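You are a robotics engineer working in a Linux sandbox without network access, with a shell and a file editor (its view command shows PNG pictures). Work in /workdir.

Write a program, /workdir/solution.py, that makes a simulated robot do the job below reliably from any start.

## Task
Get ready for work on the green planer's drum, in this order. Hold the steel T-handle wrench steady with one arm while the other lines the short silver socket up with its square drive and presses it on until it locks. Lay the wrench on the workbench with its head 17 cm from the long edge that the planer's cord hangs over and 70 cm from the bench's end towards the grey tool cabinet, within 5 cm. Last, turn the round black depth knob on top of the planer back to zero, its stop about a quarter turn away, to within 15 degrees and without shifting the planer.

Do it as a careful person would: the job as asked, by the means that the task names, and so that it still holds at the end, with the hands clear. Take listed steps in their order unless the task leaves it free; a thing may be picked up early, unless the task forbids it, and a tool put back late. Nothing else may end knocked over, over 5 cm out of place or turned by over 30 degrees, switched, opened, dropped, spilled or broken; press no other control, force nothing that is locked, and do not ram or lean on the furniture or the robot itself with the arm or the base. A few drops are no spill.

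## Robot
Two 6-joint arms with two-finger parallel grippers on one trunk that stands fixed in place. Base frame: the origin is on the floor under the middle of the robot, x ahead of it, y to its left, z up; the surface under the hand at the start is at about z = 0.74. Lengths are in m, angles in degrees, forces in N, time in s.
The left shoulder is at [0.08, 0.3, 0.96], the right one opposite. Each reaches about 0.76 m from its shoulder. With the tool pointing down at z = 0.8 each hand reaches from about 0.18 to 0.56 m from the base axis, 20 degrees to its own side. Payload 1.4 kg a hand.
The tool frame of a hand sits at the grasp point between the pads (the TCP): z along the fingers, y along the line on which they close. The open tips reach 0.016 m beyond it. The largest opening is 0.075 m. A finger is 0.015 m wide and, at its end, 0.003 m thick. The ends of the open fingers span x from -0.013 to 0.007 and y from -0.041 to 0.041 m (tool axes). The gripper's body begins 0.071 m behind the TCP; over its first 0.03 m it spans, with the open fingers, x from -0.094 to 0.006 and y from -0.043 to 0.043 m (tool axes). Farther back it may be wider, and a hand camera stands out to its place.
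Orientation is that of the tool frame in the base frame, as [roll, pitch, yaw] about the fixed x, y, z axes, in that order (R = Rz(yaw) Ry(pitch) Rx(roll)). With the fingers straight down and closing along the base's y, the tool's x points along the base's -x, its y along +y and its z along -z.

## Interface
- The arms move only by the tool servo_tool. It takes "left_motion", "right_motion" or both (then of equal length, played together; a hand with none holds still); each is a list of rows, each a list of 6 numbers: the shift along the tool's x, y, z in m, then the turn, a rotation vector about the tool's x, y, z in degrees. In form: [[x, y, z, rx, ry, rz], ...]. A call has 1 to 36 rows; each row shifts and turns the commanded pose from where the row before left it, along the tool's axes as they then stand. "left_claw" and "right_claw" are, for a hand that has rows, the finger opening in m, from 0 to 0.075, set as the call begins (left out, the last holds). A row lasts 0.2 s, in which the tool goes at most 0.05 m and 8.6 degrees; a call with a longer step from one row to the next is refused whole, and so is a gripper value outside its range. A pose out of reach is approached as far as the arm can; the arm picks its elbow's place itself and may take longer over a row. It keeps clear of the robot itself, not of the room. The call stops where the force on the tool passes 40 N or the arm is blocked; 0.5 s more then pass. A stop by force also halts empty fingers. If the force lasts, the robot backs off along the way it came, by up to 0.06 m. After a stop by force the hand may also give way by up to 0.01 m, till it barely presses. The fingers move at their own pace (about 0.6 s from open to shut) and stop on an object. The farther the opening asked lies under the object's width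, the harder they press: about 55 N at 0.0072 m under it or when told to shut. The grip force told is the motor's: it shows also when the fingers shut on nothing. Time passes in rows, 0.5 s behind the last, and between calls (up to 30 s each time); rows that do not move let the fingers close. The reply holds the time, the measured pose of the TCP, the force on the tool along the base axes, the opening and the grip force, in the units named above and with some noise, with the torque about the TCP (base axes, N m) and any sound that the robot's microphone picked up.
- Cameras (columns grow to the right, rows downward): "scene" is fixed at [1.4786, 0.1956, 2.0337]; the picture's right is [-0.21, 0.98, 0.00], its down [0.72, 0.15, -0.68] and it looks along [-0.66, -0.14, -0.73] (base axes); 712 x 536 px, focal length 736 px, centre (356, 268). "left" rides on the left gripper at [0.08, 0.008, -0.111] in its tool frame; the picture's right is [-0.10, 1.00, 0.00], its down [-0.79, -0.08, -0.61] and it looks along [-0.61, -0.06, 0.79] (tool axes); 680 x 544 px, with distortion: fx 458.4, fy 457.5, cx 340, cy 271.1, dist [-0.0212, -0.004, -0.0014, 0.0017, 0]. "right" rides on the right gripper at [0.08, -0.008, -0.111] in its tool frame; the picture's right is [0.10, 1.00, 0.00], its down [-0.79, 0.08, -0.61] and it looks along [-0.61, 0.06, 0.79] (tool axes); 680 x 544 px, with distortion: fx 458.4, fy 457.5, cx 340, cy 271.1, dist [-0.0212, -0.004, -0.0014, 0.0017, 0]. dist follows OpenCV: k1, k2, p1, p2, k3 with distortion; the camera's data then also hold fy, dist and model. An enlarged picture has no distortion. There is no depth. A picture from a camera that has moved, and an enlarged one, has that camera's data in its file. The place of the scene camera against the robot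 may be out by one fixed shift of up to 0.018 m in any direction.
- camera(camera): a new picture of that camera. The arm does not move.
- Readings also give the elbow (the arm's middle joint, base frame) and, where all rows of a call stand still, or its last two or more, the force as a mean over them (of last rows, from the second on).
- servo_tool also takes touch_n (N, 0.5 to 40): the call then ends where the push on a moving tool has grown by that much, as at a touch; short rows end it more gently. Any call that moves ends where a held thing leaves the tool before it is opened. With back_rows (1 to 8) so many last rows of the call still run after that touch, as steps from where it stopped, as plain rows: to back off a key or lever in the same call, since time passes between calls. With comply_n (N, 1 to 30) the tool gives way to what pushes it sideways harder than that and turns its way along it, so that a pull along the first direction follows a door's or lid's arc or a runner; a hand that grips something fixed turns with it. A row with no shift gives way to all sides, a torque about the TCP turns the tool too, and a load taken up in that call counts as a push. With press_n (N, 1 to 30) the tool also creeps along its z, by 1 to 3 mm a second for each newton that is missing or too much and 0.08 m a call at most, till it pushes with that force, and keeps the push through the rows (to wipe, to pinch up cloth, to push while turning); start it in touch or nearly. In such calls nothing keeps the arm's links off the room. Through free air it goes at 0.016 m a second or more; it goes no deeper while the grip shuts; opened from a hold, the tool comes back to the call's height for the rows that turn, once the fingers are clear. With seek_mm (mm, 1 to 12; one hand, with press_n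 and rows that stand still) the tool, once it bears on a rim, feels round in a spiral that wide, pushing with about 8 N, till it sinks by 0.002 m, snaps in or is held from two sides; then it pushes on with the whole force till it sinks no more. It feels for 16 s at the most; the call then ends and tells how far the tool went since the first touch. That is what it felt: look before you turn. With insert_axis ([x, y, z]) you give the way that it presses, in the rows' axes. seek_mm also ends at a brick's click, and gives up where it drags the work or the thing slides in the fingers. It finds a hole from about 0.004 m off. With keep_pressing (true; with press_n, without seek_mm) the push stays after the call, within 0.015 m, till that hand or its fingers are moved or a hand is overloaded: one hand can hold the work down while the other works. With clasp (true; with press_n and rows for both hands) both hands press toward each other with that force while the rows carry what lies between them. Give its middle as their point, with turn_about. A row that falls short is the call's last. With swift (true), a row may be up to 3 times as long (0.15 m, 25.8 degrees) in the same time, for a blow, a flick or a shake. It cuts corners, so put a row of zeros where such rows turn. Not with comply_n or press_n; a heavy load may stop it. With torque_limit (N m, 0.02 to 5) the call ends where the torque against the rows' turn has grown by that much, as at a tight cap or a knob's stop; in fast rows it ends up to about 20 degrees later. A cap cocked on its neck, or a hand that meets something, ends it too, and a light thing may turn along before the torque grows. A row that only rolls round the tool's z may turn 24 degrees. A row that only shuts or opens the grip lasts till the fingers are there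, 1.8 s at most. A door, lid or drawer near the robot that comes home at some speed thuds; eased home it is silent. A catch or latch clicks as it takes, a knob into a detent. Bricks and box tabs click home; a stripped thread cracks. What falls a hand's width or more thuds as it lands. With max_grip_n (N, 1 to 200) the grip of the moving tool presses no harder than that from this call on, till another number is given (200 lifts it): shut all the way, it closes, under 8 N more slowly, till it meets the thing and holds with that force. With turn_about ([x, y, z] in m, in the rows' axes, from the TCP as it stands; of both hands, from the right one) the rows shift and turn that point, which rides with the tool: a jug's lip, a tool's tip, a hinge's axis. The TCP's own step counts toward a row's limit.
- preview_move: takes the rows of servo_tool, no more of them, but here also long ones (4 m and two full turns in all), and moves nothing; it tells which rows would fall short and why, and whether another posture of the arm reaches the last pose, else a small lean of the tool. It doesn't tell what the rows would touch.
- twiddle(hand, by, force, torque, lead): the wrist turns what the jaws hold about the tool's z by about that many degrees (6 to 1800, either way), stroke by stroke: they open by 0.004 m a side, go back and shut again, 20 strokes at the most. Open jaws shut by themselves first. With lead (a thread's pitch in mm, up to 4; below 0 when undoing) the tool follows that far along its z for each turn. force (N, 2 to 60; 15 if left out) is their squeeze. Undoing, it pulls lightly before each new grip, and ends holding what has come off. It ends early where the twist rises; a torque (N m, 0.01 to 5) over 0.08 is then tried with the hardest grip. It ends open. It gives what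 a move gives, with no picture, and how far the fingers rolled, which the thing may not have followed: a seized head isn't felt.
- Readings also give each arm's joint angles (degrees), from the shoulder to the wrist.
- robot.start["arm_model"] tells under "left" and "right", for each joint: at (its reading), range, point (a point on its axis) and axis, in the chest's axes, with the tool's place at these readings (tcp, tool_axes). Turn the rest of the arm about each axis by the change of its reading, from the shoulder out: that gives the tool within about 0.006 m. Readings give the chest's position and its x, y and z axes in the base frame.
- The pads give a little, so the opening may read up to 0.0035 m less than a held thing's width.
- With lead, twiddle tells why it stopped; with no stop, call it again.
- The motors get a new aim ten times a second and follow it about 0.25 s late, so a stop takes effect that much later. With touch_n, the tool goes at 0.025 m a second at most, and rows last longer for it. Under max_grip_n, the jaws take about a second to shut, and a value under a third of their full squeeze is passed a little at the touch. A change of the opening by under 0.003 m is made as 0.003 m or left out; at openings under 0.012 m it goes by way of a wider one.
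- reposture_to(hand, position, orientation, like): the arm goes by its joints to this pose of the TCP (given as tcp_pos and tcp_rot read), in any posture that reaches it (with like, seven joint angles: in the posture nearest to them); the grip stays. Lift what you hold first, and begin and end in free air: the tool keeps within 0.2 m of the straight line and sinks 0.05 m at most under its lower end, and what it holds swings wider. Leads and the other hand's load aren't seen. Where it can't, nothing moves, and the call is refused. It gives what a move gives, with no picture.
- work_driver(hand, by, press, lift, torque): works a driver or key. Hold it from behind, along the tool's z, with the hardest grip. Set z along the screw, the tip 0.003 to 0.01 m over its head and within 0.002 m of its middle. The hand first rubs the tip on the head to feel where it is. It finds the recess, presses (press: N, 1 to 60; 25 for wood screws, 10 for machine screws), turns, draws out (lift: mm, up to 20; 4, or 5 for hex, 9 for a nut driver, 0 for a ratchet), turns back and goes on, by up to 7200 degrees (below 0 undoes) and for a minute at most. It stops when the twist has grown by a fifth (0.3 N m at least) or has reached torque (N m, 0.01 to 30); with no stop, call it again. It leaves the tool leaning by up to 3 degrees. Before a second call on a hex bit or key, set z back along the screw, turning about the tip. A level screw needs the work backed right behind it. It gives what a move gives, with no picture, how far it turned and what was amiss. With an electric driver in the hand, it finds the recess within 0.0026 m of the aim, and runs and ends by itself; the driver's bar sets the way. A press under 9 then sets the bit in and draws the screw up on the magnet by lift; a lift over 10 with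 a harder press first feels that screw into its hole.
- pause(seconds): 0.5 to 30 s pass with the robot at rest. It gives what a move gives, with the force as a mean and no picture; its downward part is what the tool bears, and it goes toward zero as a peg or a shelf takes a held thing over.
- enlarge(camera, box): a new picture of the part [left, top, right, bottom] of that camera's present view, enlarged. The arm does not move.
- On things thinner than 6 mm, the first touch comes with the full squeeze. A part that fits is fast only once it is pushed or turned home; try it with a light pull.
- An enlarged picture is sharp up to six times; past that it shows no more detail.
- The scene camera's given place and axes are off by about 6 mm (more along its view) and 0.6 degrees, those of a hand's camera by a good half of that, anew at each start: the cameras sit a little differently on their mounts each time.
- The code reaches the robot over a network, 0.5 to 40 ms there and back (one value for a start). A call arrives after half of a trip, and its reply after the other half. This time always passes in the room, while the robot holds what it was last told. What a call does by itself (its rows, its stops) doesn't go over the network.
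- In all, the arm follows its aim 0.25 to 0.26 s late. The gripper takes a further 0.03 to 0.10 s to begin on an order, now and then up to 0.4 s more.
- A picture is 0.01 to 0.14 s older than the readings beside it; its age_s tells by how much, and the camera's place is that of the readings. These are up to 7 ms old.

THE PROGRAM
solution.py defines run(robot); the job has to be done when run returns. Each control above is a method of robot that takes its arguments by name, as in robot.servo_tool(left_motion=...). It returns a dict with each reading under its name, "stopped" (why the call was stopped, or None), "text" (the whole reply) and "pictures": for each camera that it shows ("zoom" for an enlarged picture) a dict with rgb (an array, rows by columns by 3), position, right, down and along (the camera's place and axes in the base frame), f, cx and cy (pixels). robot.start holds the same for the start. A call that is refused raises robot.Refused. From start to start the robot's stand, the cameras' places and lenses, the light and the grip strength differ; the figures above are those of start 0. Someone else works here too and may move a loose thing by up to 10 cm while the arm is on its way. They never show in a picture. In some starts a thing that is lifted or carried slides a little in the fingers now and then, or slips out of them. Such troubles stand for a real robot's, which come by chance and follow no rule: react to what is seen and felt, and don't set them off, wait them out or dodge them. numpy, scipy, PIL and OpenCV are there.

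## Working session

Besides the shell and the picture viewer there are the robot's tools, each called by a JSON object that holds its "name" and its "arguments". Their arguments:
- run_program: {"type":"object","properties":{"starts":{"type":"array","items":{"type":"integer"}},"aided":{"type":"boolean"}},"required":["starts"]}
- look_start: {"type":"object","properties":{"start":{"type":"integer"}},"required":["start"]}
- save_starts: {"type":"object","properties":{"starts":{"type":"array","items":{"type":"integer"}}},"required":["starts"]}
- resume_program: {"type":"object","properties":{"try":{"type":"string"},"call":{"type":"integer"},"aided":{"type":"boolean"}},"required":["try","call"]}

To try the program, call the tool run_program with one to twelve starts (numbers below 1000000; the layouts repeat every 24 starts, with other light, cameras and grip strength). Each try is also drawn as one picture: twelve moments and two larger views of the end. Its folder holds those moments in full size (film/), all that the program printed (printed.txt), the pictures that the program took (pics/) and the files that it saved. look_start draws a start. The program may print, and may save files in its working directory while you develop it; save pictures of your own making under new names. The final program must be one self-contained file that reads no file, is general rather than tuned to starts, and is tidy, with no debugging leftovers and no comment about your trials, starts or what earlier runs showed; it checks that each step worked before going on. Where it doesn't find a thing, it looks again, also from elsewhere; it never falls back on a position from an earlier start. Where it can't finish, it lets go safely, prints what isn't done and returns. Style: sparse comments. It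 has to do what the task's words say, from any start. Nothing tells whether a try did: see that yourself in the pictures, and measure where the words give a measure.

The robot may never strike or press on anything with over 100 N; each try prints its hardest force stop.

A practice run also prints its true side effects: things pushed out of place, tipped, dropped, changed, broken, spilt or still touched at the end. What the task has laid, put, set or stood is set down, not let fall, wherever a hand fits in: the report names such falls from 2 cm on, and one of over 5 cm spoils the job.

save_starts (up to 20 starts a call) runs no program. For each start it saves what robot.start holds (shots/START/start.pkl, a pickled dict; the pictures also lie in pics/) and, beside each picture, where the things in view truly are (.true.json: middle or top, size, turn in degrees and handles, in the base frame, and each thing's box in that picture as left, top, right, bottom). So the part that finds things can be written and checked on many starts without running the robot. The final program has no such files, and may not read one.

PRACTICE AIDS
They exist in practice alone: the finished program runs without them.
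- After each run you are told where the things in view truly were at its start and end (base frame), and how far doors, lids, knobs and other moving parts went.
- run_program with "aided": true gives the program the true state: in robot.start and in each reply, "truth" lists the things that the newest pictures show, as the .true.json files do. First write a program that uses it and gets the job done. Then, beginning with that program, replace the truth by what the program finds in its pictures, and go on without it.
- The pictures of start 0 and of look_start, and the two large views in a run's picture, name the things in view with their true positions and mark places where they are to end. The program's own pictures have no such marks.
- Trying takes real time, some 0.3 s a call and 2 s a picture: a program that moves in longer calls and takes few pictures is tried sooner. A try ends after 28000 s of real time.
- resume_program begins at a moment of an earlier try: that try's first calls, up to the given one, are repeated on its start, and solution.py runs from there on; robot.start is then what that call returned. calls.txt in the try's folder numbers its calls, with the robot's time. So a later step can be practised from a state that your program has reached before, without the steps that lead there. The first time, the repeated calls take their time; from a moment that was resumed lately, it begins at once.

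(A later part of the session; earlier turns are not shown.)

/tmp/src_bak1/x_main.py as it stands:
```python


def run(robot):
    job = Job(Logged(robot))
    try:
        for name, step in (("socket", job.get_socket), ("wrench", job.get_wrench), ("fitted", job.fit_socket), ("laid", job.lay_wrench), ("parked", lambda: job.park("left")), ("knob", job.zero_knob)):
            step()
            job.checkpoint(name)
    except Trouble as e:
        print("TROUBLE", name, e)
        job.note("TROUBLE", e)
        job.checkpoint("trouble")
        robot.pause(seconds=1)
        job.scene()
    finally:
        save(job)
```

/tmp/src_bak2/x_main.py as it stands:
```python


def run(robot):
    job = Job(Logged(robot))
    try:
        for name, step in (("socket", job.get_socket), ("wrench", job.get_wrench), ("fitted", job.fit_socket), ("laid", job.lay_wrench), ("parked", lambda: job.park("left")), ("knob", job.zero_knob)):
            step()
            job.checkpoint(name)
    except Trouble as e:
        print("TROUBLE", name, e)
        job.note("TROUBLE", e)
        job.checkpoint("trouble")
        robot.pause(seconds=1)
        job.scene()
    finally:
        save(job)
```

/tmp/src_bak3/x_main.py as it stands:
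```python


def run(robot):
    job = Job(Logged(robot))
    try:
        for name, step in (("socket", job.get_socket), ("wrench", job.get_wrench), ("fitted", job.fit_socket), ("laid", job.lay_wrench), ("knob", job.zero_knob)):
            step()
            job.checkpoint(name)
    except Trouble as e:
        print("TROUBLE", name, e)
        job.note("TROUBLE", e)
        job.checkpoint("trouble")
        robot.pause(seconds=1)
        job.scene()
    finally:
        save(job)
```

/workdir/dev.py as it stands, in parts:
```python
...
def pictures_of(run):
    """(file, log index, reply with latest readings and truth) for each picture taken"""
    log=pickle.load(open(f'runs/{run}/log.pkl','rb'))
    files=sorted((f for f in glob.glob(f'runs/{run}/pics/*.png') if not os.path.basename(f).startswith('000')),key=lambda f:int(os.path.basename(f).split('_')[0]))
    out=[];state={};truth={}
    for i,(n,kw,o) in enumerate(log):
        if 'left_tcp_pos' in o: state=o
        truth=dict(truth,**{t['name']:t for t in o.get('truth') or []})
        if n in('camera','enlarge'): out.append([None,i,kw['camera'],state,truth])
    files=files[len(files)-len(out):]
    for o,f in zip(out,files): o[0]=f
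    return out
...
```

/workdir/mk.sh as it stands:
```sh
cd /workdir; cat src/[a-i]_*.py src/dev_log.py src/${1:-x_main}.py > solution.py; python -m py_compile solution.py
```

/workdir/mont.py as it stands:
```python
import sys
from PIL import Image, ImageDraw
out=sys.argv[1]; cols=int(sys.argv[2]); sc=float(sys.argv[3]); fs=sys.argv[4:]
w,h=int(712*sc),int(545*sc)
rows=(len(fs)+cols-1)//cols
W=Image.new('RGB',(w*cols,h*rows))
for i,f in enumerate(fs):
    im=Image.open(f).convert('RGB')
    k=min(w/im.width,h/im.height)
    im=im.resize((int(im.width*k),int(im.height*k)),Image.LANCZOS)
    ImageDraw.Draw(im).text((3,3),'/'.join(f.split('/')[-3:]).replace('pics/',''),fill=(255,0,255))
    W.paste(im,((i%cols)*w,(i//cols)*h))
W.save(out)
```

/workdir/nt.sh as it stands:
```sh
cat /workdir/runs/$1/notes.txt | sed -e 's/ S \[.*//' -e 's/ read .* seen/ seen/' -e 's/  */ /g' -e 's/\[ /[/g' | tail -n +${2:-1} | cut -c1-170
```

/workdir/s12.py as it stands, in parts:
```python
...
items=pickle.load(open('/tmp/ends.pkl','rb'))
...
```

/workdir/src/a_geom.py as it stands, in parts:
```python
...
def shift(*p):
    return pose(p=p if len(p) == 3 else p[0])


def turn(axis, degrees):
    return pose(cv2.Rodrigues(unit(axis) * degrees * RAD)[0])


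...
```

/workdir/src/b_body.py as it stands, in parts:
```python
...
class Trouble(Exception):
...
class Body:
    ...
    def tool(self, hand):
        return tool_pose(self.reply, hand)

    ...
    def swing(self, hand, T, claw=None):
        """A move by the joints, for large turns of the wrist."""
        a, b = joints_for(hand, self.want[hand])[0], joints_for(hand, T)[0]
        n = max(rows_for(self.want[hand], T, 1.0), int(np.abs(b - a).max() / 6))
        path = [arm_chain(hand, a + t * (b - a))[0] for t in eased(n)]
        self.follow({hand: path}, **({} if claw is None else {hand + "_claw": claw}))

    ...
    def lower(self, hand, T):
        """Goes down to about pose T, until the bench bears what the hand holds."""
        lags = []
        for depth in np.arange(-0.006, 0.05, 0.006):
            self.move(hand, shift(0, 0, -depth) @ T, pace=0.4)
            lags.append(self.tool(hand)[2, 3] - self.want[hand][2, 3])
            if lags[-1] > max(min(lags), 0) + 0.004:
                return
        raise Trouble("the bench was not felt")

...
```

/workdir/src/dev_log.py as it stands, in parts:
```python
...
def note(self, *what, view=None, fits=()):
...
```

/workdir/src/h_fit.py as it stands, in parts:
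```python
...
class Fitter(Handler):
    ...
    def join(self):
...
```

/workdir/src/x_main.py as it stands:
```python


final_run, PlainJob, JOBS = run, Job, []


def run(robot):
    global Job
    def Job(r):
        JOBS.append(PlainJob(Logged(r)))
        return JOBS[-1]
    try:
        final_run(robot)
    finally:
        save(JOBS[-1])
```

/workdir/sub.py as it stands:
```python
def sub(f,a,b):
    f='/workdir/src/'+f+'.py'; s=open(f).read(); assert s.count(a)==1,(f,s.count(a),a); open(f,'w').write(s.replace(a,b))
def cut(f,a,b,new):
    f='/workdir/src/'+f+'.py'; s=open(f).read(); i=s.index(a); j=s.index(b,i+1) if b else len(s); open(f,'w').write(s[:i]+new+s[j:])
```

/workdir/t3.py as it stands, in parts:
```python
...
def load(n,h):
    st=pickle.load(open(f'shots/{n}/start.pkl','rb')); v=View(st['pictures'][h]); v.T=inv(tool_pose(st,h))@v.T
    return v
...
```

{"name": "run_program", "arguments": {"starts": [37,0,1], "aided": true}}

```text
start 37: the program ran to its end; ended at 274 s after 124 calls; force stops 0; side effects: none; picture: runs/034_start37/film.png
truly, at the start (base frame, m): sliding t-handle middle [0.493, -0.107, 0.781], turned -45.0 degrees; workbench middle top [0.5, 0.08, 0.74], turned -90.0 degrees; planer depth knob middle [0.583, 0.272, 0.814], turned to 90.0 degrees (shut 0.0, open 240.0); ten millimetre socket middle [0.42, -0.25, 0.762], turned -90.0 degrees; try square middle [0.331, 0.434, 0.744], turned 48.0 degrees; planer front shoe middle [0.583, 0.278, 0.744], slid to 0.0007 (shut 0.0, open 0.002); electric planer middle [0.575, 0.408, 0.813], turned -89.0 degrees; t-handle bar middle [0.493, -0.104, 0.788], slid to -0.0 (shut 0.115, open -0.111); steel parts dish middle [0.5, -0.1, 0.761], turned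 -90.0 degrees; wax tin lid middle [0.5, -0.6, 0.767], turned -90.0 degrees; wax tin middle [0.5, -0.6, 0.755], turned -90.0 degrees; clamp bolt middle [0.648, 0.099, 0.745], turned -64.0 degrees
truly, at the end (base frame, m): sliding t-handle middle [0.363, 0.022, 0.751], turned -4.0 degrees; workbench middle top [0.5, 0.08, 0.74], turned -90.0 degrees; planer depth knob middle [0.584, 0.272, 0.814], turned to 0.0 degrees (shut 0.0, open 240.0); try square middle [0.333, 0.435, 0.744], turned 48.0 degrees; electric planer middle [0.575, 0.408, 0.813], turned -89.0 degrees; planer front shoe middle [0.583, 0.278, 0.744], slid to 0.0 (shut 0.0, open 0.002); steel parts dish middle [0.5, -0.1, 0.761], turned -90.0 degrees; ten millimetre socket middle [0.365, 0.052, 0.751], turned -4.0 degrees; t-handle bar middle [0.36, 0.015, 0.751], slid to -0.0003 (shut 0.115, open -0.111); wax tin lid middle [0.5, -0.6, 0.767], turned -90.0 degrees; wax tin middle [0.5, -0.6, 0.755], turned -90.0 degrees; clamp bolt middle [0.648, 0.099, 0.745], turned -64.0 degrees
truly, parts that move: planer depth knob turns from 0 (shut) to 240 (open) degrees: 90 at the start, -0 to 90 on the way, 0 at the end; planer front shoe slides from 0 (shut) to 2 (open) mm: 0.7 at the start, 0 to 0.7 on the way, 0 at the end; t-handle bar slides from 115 (shut) to -111 (open) mm: -0 at the start, -0.3 to -0 on the way, -0.3 at the end

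start 0: the program ran to its end; ended at 278 s after 125 calls; force stops 0; side effects: none; picture: runs/034_start0/film.png
truly, at the start (base frame, m): sliding t-handle middle [0.543, -0.157, 0.781], turned -45.0 degrees; workbench middle top [0.55, 0.03, 0.74], turned -90.0 degrees; planer depth knob middle [0.633, 0.222, 0.814], turned to 90.0 degrees (shut 0.0, open 240.0); ten millimetre socket middle [0.47, -0.3, 0.762], turned -90.0 degrees; try square middle [0.381, 0.384, 0.744], turned 48.0 degrees; t-handle bar middle [0.543, -0.154, 0.788], slid to -0.0 (shut 0.115, open -0.111); steel parts dish middle [0.55, -0.15, 0.761], turned -90.0 degrees; electric planer middle [0.624, 0.358, 0.813], turned -89.0 degrees; planer front shoe middle [0.633, 0.228, 0.744], slid to 0.0007 (shut 0.0, open 0.002); wax tin lid middle [0.55, -0.65, 0.767], turned -90.0 degrees; wax tin middle [0.55, -0.65, 0.755], turned -90.0 degrees; clamp bolt middle [0.698, 0.049, 0.745], turned -64.0 degrees
truly, at the end (base frame, m): sliding t-handle middle [0.422, -0.015, 0.751], turned -6.0 degrees; workbench middle top [0.55, 0.03, 0.74], turned -90.0 degrees; planer depth knob middle [0.633, 0.222, 0.814], turned to 0.0 degrees (shut 0.0, open 240.0); try square middle [0.384, 0.386, 0.744], turned 48.0 degrees; steel parts dish middle [0.55, -0.15, 0.761], turned -90.0 degrees; electric planer middle [0.624, 0.358, 0.813], turned -89.0 degrees; planer front shoe middle [0.633, 0.227, 0.744], slid to 0.0 (shut 0.0, open 0.002); t-handle bar middle [0.419, -0.021, 0.751], slid to -0.0001 (shut 0.115, open -0.111); ten millimetre socket middle [0.426, 0.015, 0.751], turned -5.0 degrees; wax tin lid middle [0.55, -0.65, 0.767], turned -90.0 degrees; wax tin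 middle [0.55, -0.65, 0.755], turned -90.0 degrees
truly, parts that move: planer depth knob turns from 0 (shut) to 240 (open) degrees: 90 at the start, -0 to 90 on the way, 0 at the end; t-handle bar slides from 115 (shut) to -111 (open) mm: -0 at the start, -0.1 to -0 on the way, -0.1 at the end; planer front shoe slides from 0 (shut) to 2 (open) mm: 0.7 at the start, 0 to 0.7 on the way, 0 at the end; planer drum turns from 0 (shut) to 360 (open) degrees: 1.9 at the start, 1.9 to 1.9 on the way, 1.9 at the end

start 1: the program ran to its end; ended at 274 s after 124 calls; force stops 0; side effects: none; picture: runs/034_start1/film.png
truly, at the start (base frame, m): sliding t-handle middle [0.543, -0.107, 0.781], turned -45.0 degrees; workbench middle top [0.55, 0.08, 0.74], turned -90.0 degrees; planer depth knob middle [0.631, 0.272, 0.814], turned to 90.0 degrees (shut 0.0, open 240.0); ten millimetre socket middle [0.47, -0.25, 0.762], turned -90.0 degrees; try square middle [0.381, 0.434, 0.744], turned 48.0 degrees; t-handle bar middle [0.543, -0.104, 0.788], slid to -0.0 (shut 0.115, open -0.111); planer front shoe middle [0.631, 0.278, 0.744], slid to 0.0007 (shut 0.0, open 0.002); electric planer middle [0.625, 0.409, 0.813], turned -90.0 degrees; steel parts dish middle [0.55, -0.1, 0.761], turned -90.0 degrees; wax tin lid middle [0.55, -0.6, 0.767], turned -90.0 degrees; wax tin middle [0.55, -0.6, 0.755], turned -90.0 degrees; clamp bolt middle [0.698, 0.099, 0.745], turned -64.0 degrees
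truly, at the end (base frame, m): sliding t-handle middle [0.419, 0.029, 0.751], turned -6.0 degrees; workbench middle top [0.55, 0.08, 0.74], turned -90.0 degrees; planer depth knob middle [0.631, 0.272, 0.814], turned to 0.0 degrees (shut 0.0, open 240.0); try square middle [0.383, 0.435, 0.744], turned 48.0 degrees; second clamp plate middle [0.631, 0.335, 0.785], turned 90.0 degrees; ten millimetre socket middle [0.422, 0.059, 0.751], turned -6.0 degrees; planer drum middle [0.631, 0.34, 0.765], turned to 2.6 degrees (shut 0.0, open 360.0); electric planer middle [0.625, 0.409, 0.813], turned -90.0 degrees; steel parts dish middle [0.55, -0.1, 0.761], turned -90.0 degrees; planer front shoe middle [0.631, 0.278, 0.744], slid to 0.0 (shut 0.0, open 0.002); t-handle bar middle [0.416, 0.023, 0.751], slid to 0.0002 (shut 0.115, open -0.111); wax tin lid middle [0.55, -0.6, 0.767], turned -90.0 degrees; wax tin middle [0.55, -0.6, 0.755], turned -90.0 degrees; clamp bolt middle [0.698, 0.099, 0.745], turned -64.0 degrees
truly, parts that move: planer depth knob turns from 0 (shut) to 240 (open) degrees: 90 at the start, -0 to 90 on the way, 0 at the end; t-handle bar slides from 115 (shut) to -111 (open) mm: -0 at the start, -0 to 0.2 on the way, 0.2 at the end; planer front shoe slides from 0 (shut) to 2 (open) mm: 0.7 at the start, 0 to 0.7 on the way, 0 at the end; planer drum turns from 0 (shut) to 360 (open) degrees: 2.1 at the start, 2.1 to 2.6 on the way, 2.6 at the end
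```

```bash
cd /workdir && sh nt.sh 034_start37 | cut -c1-130; for r in 034_start0 034_start1; do sh nt.sh $r | sed -n '/CHECKPOINT fitted/,/CHECKPOINT laid/p' | cut -c1-130; done; python mont.py view/a.png 3 0.8 $(for r in 034_start37 034_start0 034_start1; do n=$(grep -n "CHECKPOINT fitted" runs/$r/notes.txt | cut -d: -f1); ls runs/$r/fit_*_$((n+1)).jpg; done) $(for r in 034_start37 034_start0 034_start1; do n=$(grep -n "CHECKPOINT fitted" runs/$r/notes.txt | cut -d: -f1); ls runs/$r/fit_*_$((n+2)).jpg; done)
```

```text
 2 0.0 hunt socket 0.52 [405.9 -249.5 740. 0. 0. 0. ]
 3 4.1 socket grip right 0 20 49.59
 5 6.6 spot right 0.61 [-21.7 -0.3 3.3 0.3 -0.5 -0. ]
 7 10.1 spot right 0.56 [3.2 -0.2 -0.2 -0.2 3.2 -0. ]
 9 14.2 socket width 0.0147 [-1.2 -0.4 -0.1 0. -0.2 0. ]
 10 16.5 stand right 20.00 [358.7 44.7 784. -81. 140.4 14.3] 62.05
 18 34.4 down [0.363 0.051 0.745] -0.01066
 22 40.4 bench [0.184 0. 0.74 ] 0 -0.68
 24 44.6 hunt socket 0.49 [349.4 39.4 740. 0. 0. 0. ]
 24 44.6 socket grip left -55 40 40.08
 26 49.2 spot left 0.52 [-14.5 11.8 15.4 0.8 -0.7 0. ]
 28 52.7 spot left 0.52 [1.1 0.4 -3.8 0.9 3.1 0. ]
 31 58.6 socket width 0.0147 [-1. 0.6 0.5 0. -0.3 0.1]
 32 61.0 CHECKPOINT socket
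 35 65.4 hunt wrench 0.62 [482.1 -104.1 788. -65.8 -162.9 14.3]
 37 76.0 spot right 0.53 [-7.1 -0.5 -6.1 1.8 -0.5 3.1]
 39 81.1 spot right 0.55 [-0.7 -3. 3.4 0.2 -0.8 0.2]
 41 85.3 wrench width 0.0206 [-0.2 -1.4 -0.4 0.3 -0. -0.1]
 42 87.8 carry margin 17.01
 44 96.7 CHECKPOINT wrench
 49 107.7 peek (-4 -34 38) 0.58 0.80 0.97 0.52 W [0.4 -0.6 1.6 -0.7 -1.7 -0.1]
 49 107.7 peeked off 0.36 roll -25.88 link [-2.9 1.3 2.6 6.9 0.7 0. ]
 51 111.9 sight 0.54 0.57 0.69 W [2. -0.6 -2. -3.3 0.7 -3.8]
 51 111.9 seen [-2.6 1.6 15.3 2.5 -0.1 -0.4]
 54 117.2 sight 0.55 0.53 0.73 W [4.9 0.8 -1.3 0.1 -0.3 -0.3]
 54 117.2 seen [0.4 -5.1 6.1 8.8 9.5 0.1]
 56 119.9 sight 0.50 0.57 0.76 W [0.1 0.1 0. 0.1 -0. 0. ]
 56 119.9 seen [4.9 -5. 4.2 11. 9.9 -0. ]
 57 126.0 steer [-3.8 1.9 -7.9 8.4 9.1 0.6] [-6.5, 0.7, -2.9] [2.5, -2.3, 0.3] 
 58 130.3 steer [-5.9 -2.5 -17.7 0.7 -0.5 -0.8] [10.9, 5.1, -0.7] [-2.6, -5.3, -4.0] 
 58 130.3 caught (1 -1) [-5.944 -2.474 -17.743 0.654 -0.493 -0.776]
 59 132.5 steer [-7.7 -2.4 -27. 0.3 -1. -0.3] [0.9, 16.1, -2.4] [-2.6, -17.1, -0.2] snap
 60 134.6 steer [-3.7 -3.3 -14.8 0.2 0.7 -0.5] [0.5, -0.3, -1.5] [1.2, 1.4, -4.9] snap
 61 136.3 steer [-3.9 -4.1 -9.6 0.5 1.2 -0.5] [0.7, -4.2, -0.4] [0.9, 6.1, -4.0] snap
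 62 138.1 steer [-4. -3.3 -15. 0.6 0.4 -0.5] [1.3, 0.4, -1.2] [-3.1, -0.4, -2.7] snap
 62 138.1 CHECKPOINT fitted
 67 149.8 spot left 0.46 [-9.4 -8.7 -11.7 3.4 -1.3 2.5]
 69 152.9 spot left 0.46 [0.8 -1. 4.2 -1.1 1.1 -2.1]
 71 157.4 bar width 0.0119 [0.1 -0.1 0.5 0.1 -0.1 0.4]
 75 168.8 carry margin 38.00
 82 183.7 down [0.364 -0.001 0.758] -0.009017
 87 193.5 hunt wrench 0.49 [347.3 16.7 750.8 5.4 124.7 124.7]
 87 193.5 laid [-5.631 1.67 10.8 ] snap
 87 193.5 CHECKPOINT laid
 89 193.5 hunt depth knob 2.42 [573.9 276.5 836. 0. 0. 180. ]
 90 193.5 dial 2.37 [0.574 0.276 0.836] 180.00
 90 193.5 knob grip 25 25 48.00
 92 203.5 spot left 0.46 [4.8 7.8 4.8 -2.3 -4.2 0. ]
 94 206.4 spot left 0.47 [-3.6 4.1 0.2 -2.9 -3.1 -0. ]
 97 213.4 knob width 0.0497 [-0. 0.5 -0.7 -0.2 0.2 0.1]
 98 218.7 turned [0.8 2.6 -2.1 -0.8 0.4 -0.3] [7.6, 0.0, 3.4] [0.1, 0.02, 0.02] snapclick
102 226.1 spot left 0.50 [0.4 -1.9 0.2 -2.5 -3.4 0. ]
105 233.2 knob width 0.0504 [2.5 1.8 1.7 -0.5 0.1 0. ]
106 238.4 turned [3.6 2. -0.2 -0.4 0.8 -1.2] [-3.9, 1.0, -0.4] [-0.05, -0.03, 0.12] snapclickclick
111 247.7 dial 2.39 [0.574 0.276 0.836] 90.00
111 247.7 knob grip 25 25 18.00
113 251.1 spot left 0.47 [4.8 8.3 4.6 -2.2 -4.2 -0. ]
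115 253.9 spot left 0.48 [-3.6 2.9 0.6 -3.2 -3.2 -0. ]
118 261.3 knob width 0.0497 [-1.2 1.9 0.5 -0.2 0. -0. ]
119 264.4 turned [-1.6 1.4 0.4 -0.3 -0.3 -1.4] [3.1, -0.7, 0.5] [-0.06, -0.08, 0.21] snapclickclick
124 273.8 dial 2.34 [0.574 0.276 0.836] 90.00
 60 134.0 CHECKPOINT fitted
 65 146.6 spot left 0.44 [-5.6 2.2 -3.9 2.7 -0.3 -0.2]
 68 151.7 spot left 0.50 [-0.3 1. 2. 0.4 0.2 -0.4]
 70 156.3 bar width 0.0118 [-0.6 -0.6 -1. 0.2 -0. 0.1]
 74 167.7 carry margin 29.98
 81 182.5 down [0.422 -0.033 0.764] -0.01522
 86 192.6 hunt wrench 0.41 [422.2 -17.8 750.8 5.4 124.7 124.7]
 86 192.6 laid [-0.019 1.766 10.8 ] snap
 86 192.6 CHECKPOINT laid
 58 129.0 CHECKPOINT fitted
 63 140.5 spot left 0.51 [3.5 -5.4 -3. 0.5 0.1 -0.1]
 68 149.5 spot left 0.52 [-1.5 1.1 1.9 0.1 0.1 -0.3]
 70 154.0 bar width 0.0119 [-0.9 0.6 0.5 -0.1 -0. -0.2]
 74 166.2 carry margin 22.01
 81 180.8 down [0.419 0.024 0.755] -0.005417
 86 190.6 hunt wrench 0.38 [442.4 1.8 750.8 5.4 124.7 124.7]
 86 190.6 laid [-6.57 -0.293 10.8 ] snap
 86 190.6 CHECKPOINT laid
```

View /workdir/view/a.png

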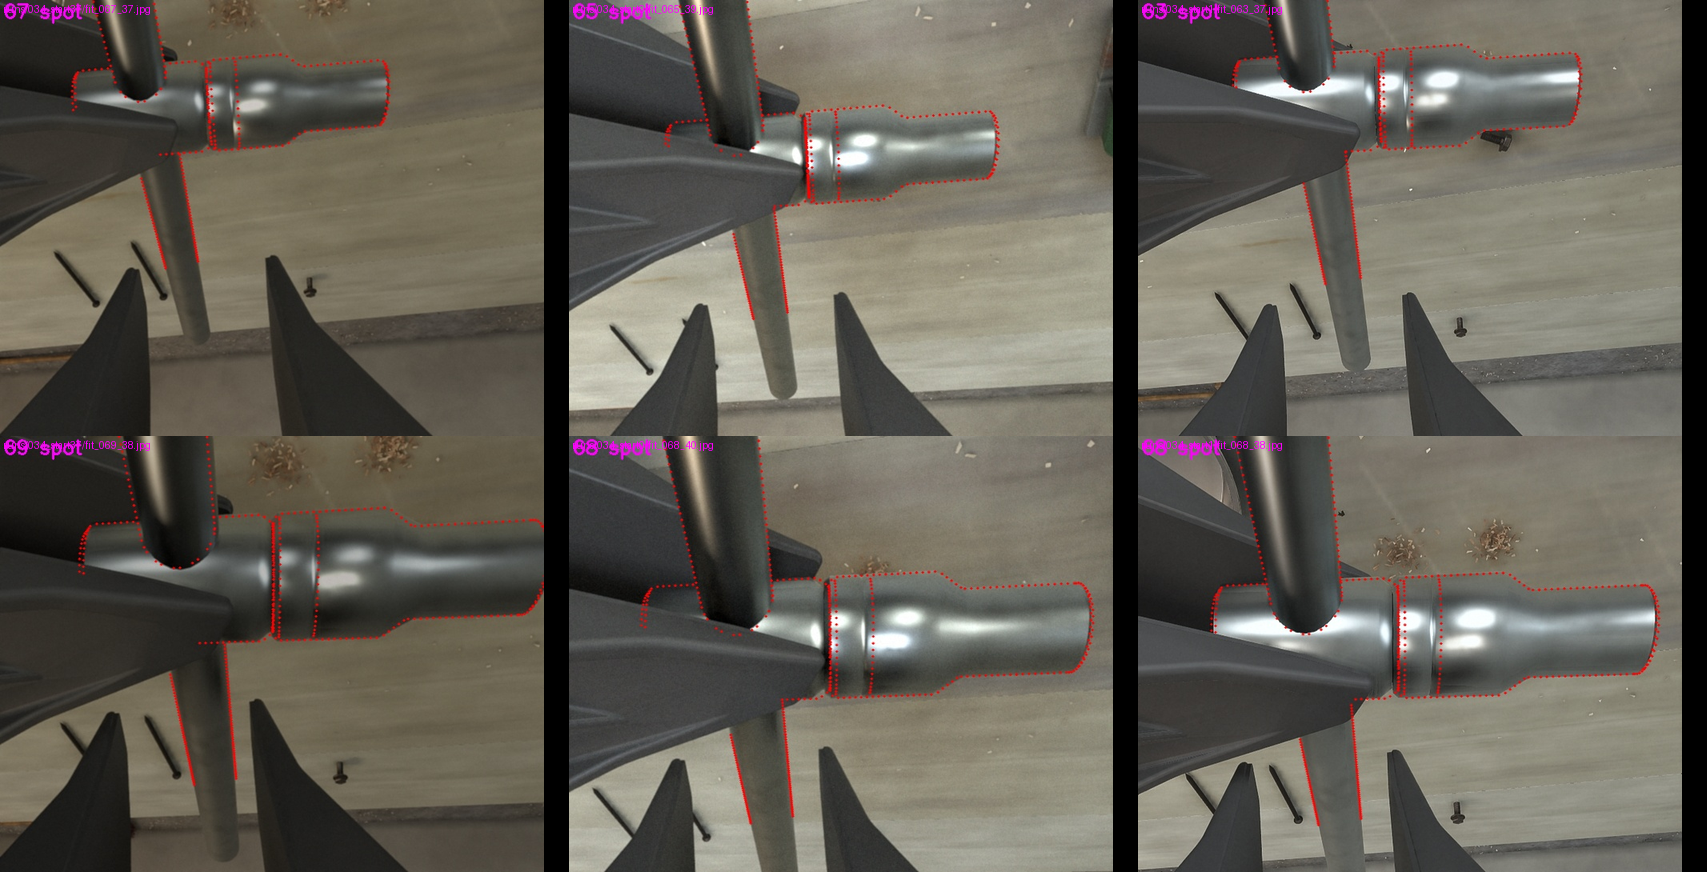

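```bash
cd /workdir && python - <<'E'
exec(open('/workdir/sub.py').read())
sub('b_body','np.arange(-0.006, 0.05, 0.006)','np.arange(-0.008, 0.05, 0.004)')
E
cat src/x_main.py > src/x_fault.py; cat >> src/x_fault.py <<'E'


import os
main_run = run
PLAN = eval(open("/workdir/faults.txt").read())


def drop(job, hand):
    job.note("INJECT drop", hand, job.tool(hand)[:3, 3])
    job.robot.servo_tool(**{hand + "_motion": [[0] * 6] * 5, hand + "_claw": 0.06})
    job.robot.servo_tool(**{hand + "_motion": [[0] * 6] * 5, hand + "_claw": 0})
    raise Trouble("injected")


def after(method, count, action):
    plain, calls = getattr(PlainJob, method), []
    def wrapped(self, *a, **k):
        out = plain(self, *a, **k)
        calls.append(1)
        if len(calls) == count:
            return action(self, out)
        return out
    setattr(PlainJob, method, wrapped)


def tipped(job, hand, degrees, yaw=0):
    p = job.want[hand][:3, 3]
    job.swing(hand, shift(p) @ turn(Z, yaw) @ turn(X, degrees) @ shift(-p) @ job.want[hand])
    drop(job, hand)


def run(robot):
    key = ",".join("%.4f" % v for v in robot.start["left_tcp_pos"] + robot.start["right_tcp_pos"])
    with open("/workdir/fault_count.txt", "a") as f:
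        f.write(key + "\n")
    n = open("/workdir/fault_count.txt").read().split().index(key)
    print("FAULT", PLAN[n % len(PLAN)])
    exec(PLAN[n % len(PLAN)])
    main_run(robot)
E
cat > faults.txt <<'E'
["after('take_socket', 1, lambda j, o: drop(j, 'right'))",
 "after('align', 1, lambda j, o: drop(j, 'left'))",
 "after('align', 1, lambda j, o: drop(j, 'right'))",
 "after('hand_over', 1, lambda j, o: drop(j, 'left'))"]
E
rm -f fault_count.txt; sh mk.sh x_fault
```

```text
(no output)
```

{"name": "run_program", "arguments": {"starts": [2,3,4,5], "aided": true}}

```text
start 2: the program ran to its end; ended at 261 s after 127 calls; force stops 0; side effects: none; picture: runs/035_start2/film.png
truly, at the start (base frame, m): sliding t-handle middle [0.493, -0.107, 0.781], turned -45.0 degrees; workbench middle top [0.5, 0.08, 0.74], turned -90.0 degrees; planer depth knob middle [0.583, 0.272, 0.814], turned to 90.0 degrees (shut 0.0, open 240.0); ten millimetre socket middle [0.42, -0.25, 0.762], turned -90.0 degrees; try square middle [0.331, 0.434, 0.744], turned 48.0 degrees; planer front shoe middle [0.583, 0.278, 0.744], slid to 0.0007 (shut 0.0, open 0.002); t-handle bar middle [0.493, -0.104, 0.788], slid to -0.0 (shut 0.115, open -0.111); electric planer middle [0.575, 0.408, 0.813], turned -89.0 degrees; steel parts dish middle [0.5, -0.1, 0.761], turned -90.0 degrees; wax tin lid middle [0.5, -0.6, 0.767], turned -90.0 degrees; wax tin middle [0.5, -0.6, 0.755], turned -90.0 degrees; clamp bolt middle [0.648, 0.099, 0.745], turned -64.0 degrees
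truly, at the end (base frame, m): sliding t-handle middle [0.493, -0.107, 0.781], turned -45.0 degrees; workbench middle top [0.5, 0.08, 0.74], turned -90.0 degrees; planer depth knob middle [0.583, 0.272, 0.814], turned to 89.9 degrees (shut 0.0, open 240.0); ten millimetre socket middle [0.474, -0.231, 0.75], turned -65.0 degrees; try square middle [0.333, 0.435, 0.744], turned 48.0 degrees; t-handle bar middle [0.493, -0.104, 0.788], slid to -0.0 (shut 0.115, open -0.111); electric planer middle [0.575, 0.408, 0.813], turned -89.0 degrees; planer front shoe middle [0.583, 0.278, 0.744], slid to 0.0007 (shut 0.0, open 0.002); steel parts dish middle [0.5, -0.1, 0.761], turned -90.0 degrees; wax tin lid middle [0.5, -0.6, 0.767], turned -90.0 degrees; wax tin middle [0.5, -0.6, 0.755], turned -90.0 degrees; clamp bolt middle [0.648, 0.099, 0.745], turned -64.0 degrees
truly, parts that move: planer depth knob turns from 0 (shut) to 240 (open) degrees: 90 at the start, 89.9 to 90 on the way, 89.9 at the end; planer front shoe slides from 0 (shut) to 2 (open) mm: 0.7 at the start, 0.7 to 0.7 on the way, 0.7 at the end; t-handle bar slides from 115 (shut) to -111 (open) mm: -0 at the start, -0 to -0 on the way, -0 at the end
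FAULT after('take_socket', 1, lambda j, o: drop(j, 'right'))
While pressing the socket on: injected
While pressing the socket on: the hand's camera does not see what it is to take
While pressing the socket on: no grip is in reach
While pressing the socket on: a move was stopped: the robot is in its own way
While pressing the socket on: no grip is in reach
While pressing the socket on: a move was stopped: the robot is in its own way
While pressing the socket on: no grip is in reach
While pressing the socket on: a move was stopped: the robot is in its own way
Not done: pressing the socket on; laying the wrench in its place; turning the depth knob to zero

start 3: the program ran to its end; ended at 461 s after 206 calls; force stops 0; side effects: none; picture: runs/035_start3/film.png
truly, at the start (base frame, m): sliding t-handle middle [0.543, -0.157, 0.781], turned -45.0 degrees; workbench middle top [0.55, 0.03, 0.74], turned -90.0 degrees; planer depth knob middle [0.633, 0.222, 0.814], turned to 90.0 degrees (shut 0.0, open 240.0); ten millimetre socket middle [0.47, -0.3, 0.762], turned -90.0 degrees; try square middle [0.381, 0.384, 0.744], turned 48.0 degrees; t-handle bar middle [0.543, -0.154, 0.788], slid to -0.0 (shut 0.115, open -0.111); steel parts dish middle [0.55, -0.15, 0.761], turned -90.0 degrees; electric planer middle [0.624, 0.358, 0.813], turned -89.0 degrees; planer front shoe middle [0.633, 0.228, 0.744], slid to 0.0007 (shut 0.0, open 0.002); wax tin lid middle [0.55, -0.65, 0.767], turned -90.0 degrees; wax tin middle [0.55, -0.65, 0.755], turned -90.0 degrees; clamp bolt middle [0.698, 0.049, 0.745], turned -64.0 degrees
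truly, at the end (base frame, m): sliding t-handle middle [0.418, -0.026, 0.751], turned -7.0 degrees; workbench middle top [0.55, 0.03, 0.74], turned -90.0 degrees; planer depth knob middle [0.634, 0.221, 0.814], turned to 0.0 degrees (shut 0.0, open 240.0); try square middle [0.384, 0.386, 0.744], turned 48.0 degrees; steel parts dish middle [0.55, -0.15, 0.761], turned -90.0 degrees; electric planer middle [0.624, 0.358, 0.813], turned -88.0 degrees; t-handle bar middle [0.385, -0.028, 0.75], slid to -0.0302 (shut 0.115, open -0.111); planer front shoe middle [0.634, 0.227, 0.744], slid to 0.0 (shut 0.0, open 0.002); ten millimetre socket middle [0.422, 0.004, 0.751], turned 172.0 degrees; wax tin lid middle [0.55, -0.65, 0.767], turned -90.0 degrees; wax tin middle [0.55, -0.65, 0.755], turned -90.0 degrees
truly, parts that move: planer depth knob turns from 0 (shut) to 240 (open) degrees: 90 at the start, -0 to 90 on the way, 0 at the end; t-handle bar slides from 115 (shut) to -111 (open) mm: -0 at the start, -30.3 to -0 on the way, -30.2 at the end; planer front shoe slides from 0 (shut) to 2 (open) mm: 0.7 at the start, 0 to 0.7 on the way, 0 at the end; planer drum turns from 0 (shut) to 360 (open) degrees: 1.9 at the start, 1.9 to 3.3 on the way, 3.3 at the end
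FAULT after('align', 1, lambda j, o: drop(j, 'right'))
While pressing the socket on: injected
While pressing the socket on: the socket's mouth was not seen

start 4: the program ran to its end; ended at 311 s after 141 calls; force stops 0; side effects: none; picture: runs/035_start4/film.png
truly, at the start (base frame, m): sliding t-handle middle [0.543, -0.107, 0.781], turned -45.0 degrees; workbench middle top [0.55, 0.08, 0.74], turned -90.0 degrees; planer depth knob middle [0.631, 0.272, 0.814], turned to 90.0 degrees (shut 0.0, open 240.0); ten millimetre socket middle [0.47, -0.25, 0.762], turned -90.0 degrees; try square middle [0.381, 0.434, 0.744], turned 48.0 degrees; t-handle bar middle [0.543, -0.104, 0.788], slid to -0.0 (shut 0.115, open -0.111); planer front shoe middle [0.631, 0.278, 0.744], slid to 0.0007 (shut 0.0, open 0.002); electric planer middle [0.625, 0.409, 0.813], turned -90.0 degrees; steel parts dish middle [0.55, -0.1, 0.761], turned -90.0 degrees; wax tin lid middle [0.55, -0.6, 0.767], turned -90.0 degrees; wax tin middle [0.55, -0.6, 0.755], turned -90.0 degrees; clamp bolt middle [0.698, 0.099, 0.745], turned -64.0 degrees
truly, at the end (base frame, m): sliding t-handle middle [0.42, 0.023, 0.751], turned -4.0 degrees; workbench middle top [0.55, 0.08, 0.74], turned -90.0 degrees; planer depth knob middle [0.631, 0.272, 0.814], turned to 0.0 degrees (shut 0.0, open 240.0); try square middle [0.383, 0.435, 0.744], turned 48.0 degrees; ten millimetre socket middle [0.423, 0.054, 0.751], turned -4.0 degrees; steel parts dish middle [0.55, -0.1, 0.761], turned -90.0 degrees; electric planer middle [0.625, 0.409, 0.813], turned -90.0 degrees; planer front shoe middle [0.631, 0.278, 0.744], slid to 0.0 (shut 0.0, open 0.002); t-handle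 bar middle [0.418, 0.017, 0.751], slid to 0.0005 (shut 0.115, open -0.111); wax tin lid middle [0.55, -0.6, 0.767], turned -90.0 degrees; wax tin middle [0.55, -0.6, 0.755], turned -90.0 degrees; clamp bolt middle [0.698, 0.099, 0.745], turned -64.0 degrees
truly, parts that move: planer depth knob turns from 0 (shut) to 240 (open) degrees: 90 at the start, 0 to 90 on the way, 0 at the end; t-handle bar slides from 115 (shut) to -111 (open) mm: -0 at the start, -0.3 to 0.5 on the way, 0.5 at the end; planer front shoe slides from 0 (shut) to 2 (open) mm: 0.7 at the start, 0 to 0.7 on the way, 0 at the end
FAULT after('hand_over', 1, lambda j, o: drop(j, 'left'))
While laying the wrench in its place: injected

start 5: the program ran to its end; ended at 454 s after 197 calls; force stops 0; side effects: none; picture: runs/035_start5/film.png
truly, at the start (base frame, m): sliding t-handle middle [0.493, -0.107, 0.781], turned -45.0 degrees; workbench middle top [0.5, 0.08, 0.74], turned -90.0 degrees; planer depth knob middle [0.583, 0.272, 0.814], turned to 90.0 degrees (shut 0.0, open 240.0); ten millimetre socket middle [0.42, -0.25, 0.762], turned -90.0 degrees; try square middle [0.331, 0.434, 0.744], turned 48.0 degrees; planer front shoe middle [0.583, 0.278, 0.744], slid to 0.0007 (shut 0.0, open 0.002); electric planer middle [0.575, 0.408, 0.813], turned -89.0 degrees; t-handle bar middle [0.493, -0.104, 0.788], slid to -0.0 (shut 0.115, open -0.111); steel parts dish middle [0.5, -0.1, 0.761], turned -90.0 degrees; wax tin lid middle [0.5, -0.6, 0.767], turned -90.0 degrees; wax tin middle [0.5, -0.6, 0.755], turned -90.0 degrees; clamp bolt middle [0.648, 0.099, 0.745], turned -64.0 degrees
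truly, at the end (base frame, m): sliding t-handle middle [0.502, -0.099, 0.781], turned -45.0 degrees; workbench middle top [0.5, 0.08, 0.74], turned -90.0 degrees; planer depth knob middle [0.584, 0.272, 0.814], turned to 89.8 degrees (shut 0.0, open 240.0); try square middle [0.333, 0.436, 0.744], turned 48.0 degrees; t-handle bar middle [0.501, -0.096, 0.788], slid to -0.0003 (shut 0.115, open -0.111); electric planer middle [0.575, 0.408, 0.813], turned -89.0 degrees; planer front shoe middle [0.584, 0.278, 0.744], slid to 0.0007 (shut 0.0, open 0.002); steel parts dish middle [0.5, -0.1, 0.761], turned -90.0 degrees; ten millimetre socket middle [0.479, 0.071, 0.75], turned -31.0 degrees; wax tin lid middle [0.5, -0.6, 0.767], turned -90.0 degrees; wax tin middle [0.5, -0.6, 0.755], turned -90.0 degrees; clamp bolt middle [0.648, 0.099, 0.745], turned -64.0 degrees
truly, parts that move: planer depth knob turns from 0 (shut) to 240 (open) degrees: 90 at the start, 89.8 to 90 on the way, 89.8 at the end; planer front shoe slides from 0 (shut) to 2 (open) mm: 0.7 at the start, 0.7 to 0.7 on the way, 0.7 at the end; t-handle bar slides from 115 (shut) to -111 (open) mm: -0 at the start, -0.3 to -0 on the way, -0.3 at the end; planer drum turns from 0 (shut) to 360 (open) degrees: 2.7 at the start, 2.7 to 3.9 on the way, 3.9 at the end
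FAULT after('align', 1, lambda j, o: drop(j, 'left'))
While pressing the socket on: injected
While pressing the socket on: the hand's camera does not see what it is to take
While pressing the socket on: the hand's camera does not see what it is to take
While pressing the socket on: the hand's camera does not see what it is to take
While pressing the socket on: the hand's camera does not see what it is to take
While pressing the socket on: the hand's camera does not see what it is to take
While pressing the socket on: the hand's camera does not see what it is to take
While pressing the socket on: the hand's camera does not see what it is to take
Not done: pressing the socket on; laying the wrench in its place; turning the depth knob to zero
```

```bash
cd /workdir && sh nt.sh 035_start2 7 | cut -c1-110 | head -24; sh nt.sh 035_start5 | sed -n '/INJECT/,$p' | cut -c1-110 | head -36; python - <<'E'
import pickle
for r in ('035_start2','035_start5'):
    log=pickle.load(open(f'runs/{r}/log.pkl','rb'))
    last=None
    for i,(n,kw,o) in enumerate(log):
        for t in o.get('truth') or []:
            if t['name']=='ten millimetre socket' and t['centre']!=last and t['centre'][2]<.76: last=t['centre']; print(r,i,o.get('time_s'),{k:v for k,v in t.items() if k in('centre','turn','tilt','axis','yaw')})
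        for k in o:
            if 'reach' in k: print(i,o[k],o['left_tcp_pos'],o['left_tcp_rot'],o['right_tcp_pos'],o['right_tcp_rot'])
E
```

```text
 12 16.2 TROUBLE pressing the socket on injected
 21 35.4 hunt socket 0.34 [453.6 -217.8 750.8 -114. -24.2 -114. ]
 22 35.4 hunt socket 0.36 [616.7 325.9 750.8 64.8 -72. 64.8]
 23 35.4 hunt socket 0.36 [616.7 325.9 750.8 64.8 -72. 64.8]
 24 35.4 hunt socket 0.36 [616.7 325.9 750.8 64.8 -72. 64.8]
 25 35.4 hunt socket 0.36 [616.7 325.9 750.8 64.8 -72. 64.8]
 26 35.4 hunt socket 0.36 [616.7 325.9 750.8 64.8 -72. 64.8]
 27 35.4 hunt socket 0.36 [616.7 325.9 750.8 64.8 -72. 64.8]
 28 35.4 hunt socket 0.36 [616.7 325.9 750.8 64.8 -72. 64.8]
 29 35.4 hunt socket 0.37 [453.9 -217.8 750.8 -114. -24.2 -114. ]
 30 56.8 socket grip right 0 120 35.74
 32 59.9 spot right 0.35 [0.8 -4.4 2.9 -4.4 -0.4 -0. ]
 32 59.9 TROUBLE pressing the socket on the hand's camera does not see what it is to take
 41 76.0 hunt socket 0.30 [453.6 -217.8 750.8 -114. -24.2 -114. ]
 42 76.0 hunt socket 0.38 [616.7 326.5 750.8 64.8 -72. 64.8]
 43 83.7 TROUBLE pressing the socket on no grip is in reach
 49 92.3 hunt socket 0.31 [453.6 -217.8 750.8 -114. -24.2 -114. ]
 50 92.3 hunt socket 0.34 [149.1 372.9 750.8 64.8 -72. 64.8]
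 51 92.3 hunt socket 0.34 [149.1 372.9 750.8 64.8 -72. 64.8]
 52 92.3 hunt socket 0.34 [149.1 372.9 750.8 64.8 -72. 64.8]
 53 92.3 hunt socket 0.34 [149.1 372.9 750.8 64.8 -72. 64.8]
 54 92.3 hunt socket 0.34 [149.1 372.9 750.8 64.8 -72. 64.8]
 55 92.3 hunt socket 0.34 [149.1 372.9 750.8 64.8 -72. 64.8]
 56 92.3 hunt socket 0.34 [149.1 372.9 750.8 64.8 -72. 64.8]
 51 110.7 INJECT drop left [0.473 0.123 0.962]
 53 110.7 TROUBLE pressing the socket on injected
 59 126.3 hunt dish 0.44 [510.8 -75.5 782. 0. 0. 0. ]
 59 126.3 carry margin 17.44
 69 150.4 down [0.504 -0.098 0.788] -0.007669
 75 159.9 hunt socket 0.38 [488.4 110.4 750.8 64.8 -72. 64.8]
 76 166.1 socket grip right 0 -60 35.74
 78 171.0 spot right 0.44 [-4.3 -0.7 -9.9 1.8 -0.1 0. ]
 80 174.4 spot right 0.35 [5. 0.9 -4.8 2. 4.8 -0. ]
 80 174.4 TROUBLE pressing the socket on the hand's camera does not see what it is to take
 89 192.6 hunt socket 0.36 [488.4 110.4 750.8 64.8 -72. 64.8]
 90 192.6 hunt socket 0.36 [488.4 110.4 750.8 64.8 -72. 64.8]
 91 192.6 hunt socket 0.36 [488.4 110.4 750.8 64.8 -72. 64.8]
 92 192.6 hunt socket 0.36 [488.4 110.4 750.8 64.8 -72. 64.8]
 93 192.6 hunt socket 0.36 [488.4 110.4 750.8 64.8 -72. 64.8]
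 94 192.6 hunt socket 0.36 [488.4 110.4 750.8 64.8 -72. 64.8]
 95 192.6 hunt socket 0.36 [488.4 110.4 750.8 64.8 -72. 64.8]
 96 192.6 hunt socket 0.36 [488.4 110.4 750.8 64.8 -72. 64.8]
 97 215.5 socket grip right 0 -60 35.74
 99 220.4 spot right 0.45 [-4.3 -0.3 -9.8 1.7 0. -0. ]
101 223.8 spot right 0.35 [5. 0.3 -4.9 2. 4.4 -0. ]
101 223.8 TROUBLE pressing the socket on the hand's camera does not see what it is to take
110 242.0 hunt socket 0.32 [474.1 -119.6 750.8 -98.9 -44. -98.9]
111 242.0 hunt socket 0.32 [474.1 -119.6 750.8 -98.9 -44. -98.9]
112 242.0 hunt socket 0.32 [474.1 -119.6 750.8 -98.9 -44. -98.9]
113 242.0 hunt socket 0.32 [474.1 -119.6 750.8 -98.9 -44. -98.9]
114 242.0 hunt socket 0.32 [474.1 -119.6 750.8 -98.9 -44. -98.9]
115 242.0 hunt socket 0.32 [474.1 -119.6 750.8 -98.9 -44. -98.9]
116 242.0 hunt socket 0.32 [474.1 -119.6 750.8 -98.9 -44. -98.9]
117 262.2 socket grip right 0 120 35.74
119 266.1 spot right 0.26 [55.9 -14.2 38.8 9.9 1.2 0. ]
119 266.1 TROUBLE pressing the socket on the hand's camera does not see what it is to take
128 283.2 hunt socket 0.31 [488.4 110.4 750.8 64.8 -72. 64.8]
129 283.2 hunt socket 0.31 [488.4 110.4 750.8 64.8 -72. 64.8]
130 283.2 hunt socket 0.31 [488.4 110.4 750.8 64.8 -72. 64.8]
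131 283.2 hunt socket 0.31 [488.4 110.4 750.8 64.8 -72. 64.8]
035_start2 11 18.1 {'centre': [0.474, -0.231, 0.75], 'yaw': -65.0, 'tilt': 97}
60 row 15 (row 15: the arm would meet the robot's body; short by 0.013 m and 5.0 degrees) [0.211, 0.2577, 0.8338] [178.0, -19.7, 116.1] [0.3692, -0.3009, 0.9428] [179.6, 0.2, -180.0]
94 row 15 (row 15: the arm would meet the robot's body; short by 0.018 m and 6.0 degrees) [0.2079, 0.2552, 0.8379] [177.9, -19.5, 117.5] [0.3696, -0.3011, 0.9429] [179.6, 0.2, 179.9]
120 row 15 (row 15: the arm would meet the robot's body; short by 0.009 m and 3.0 degrees) [0.3492, 0.4223, 0.9249] [179.8, 0.3, 179.5] [0.2067, -0.1202, 0.8284] [172.7, -24.7, 120.1]
035_start5 52 113.4 {'centre': [0.479, 0.071, 0.75], 'yaw': -31.0, 'tilt': 97}
```

```bash
cd /workdir && python mont.py view/a.png 3 0.8 runs/035_start2/fit_032_*.jpg runs/035_start5/fit_078_*.jpg runs/035_start5/fit_080_*.jpg runs/035_start2/fit_021_*.jpg runs/035_start2/fit_029_*.jpg runs/035_start5/fit_075_*.jpg
```

```text
(no output)
```

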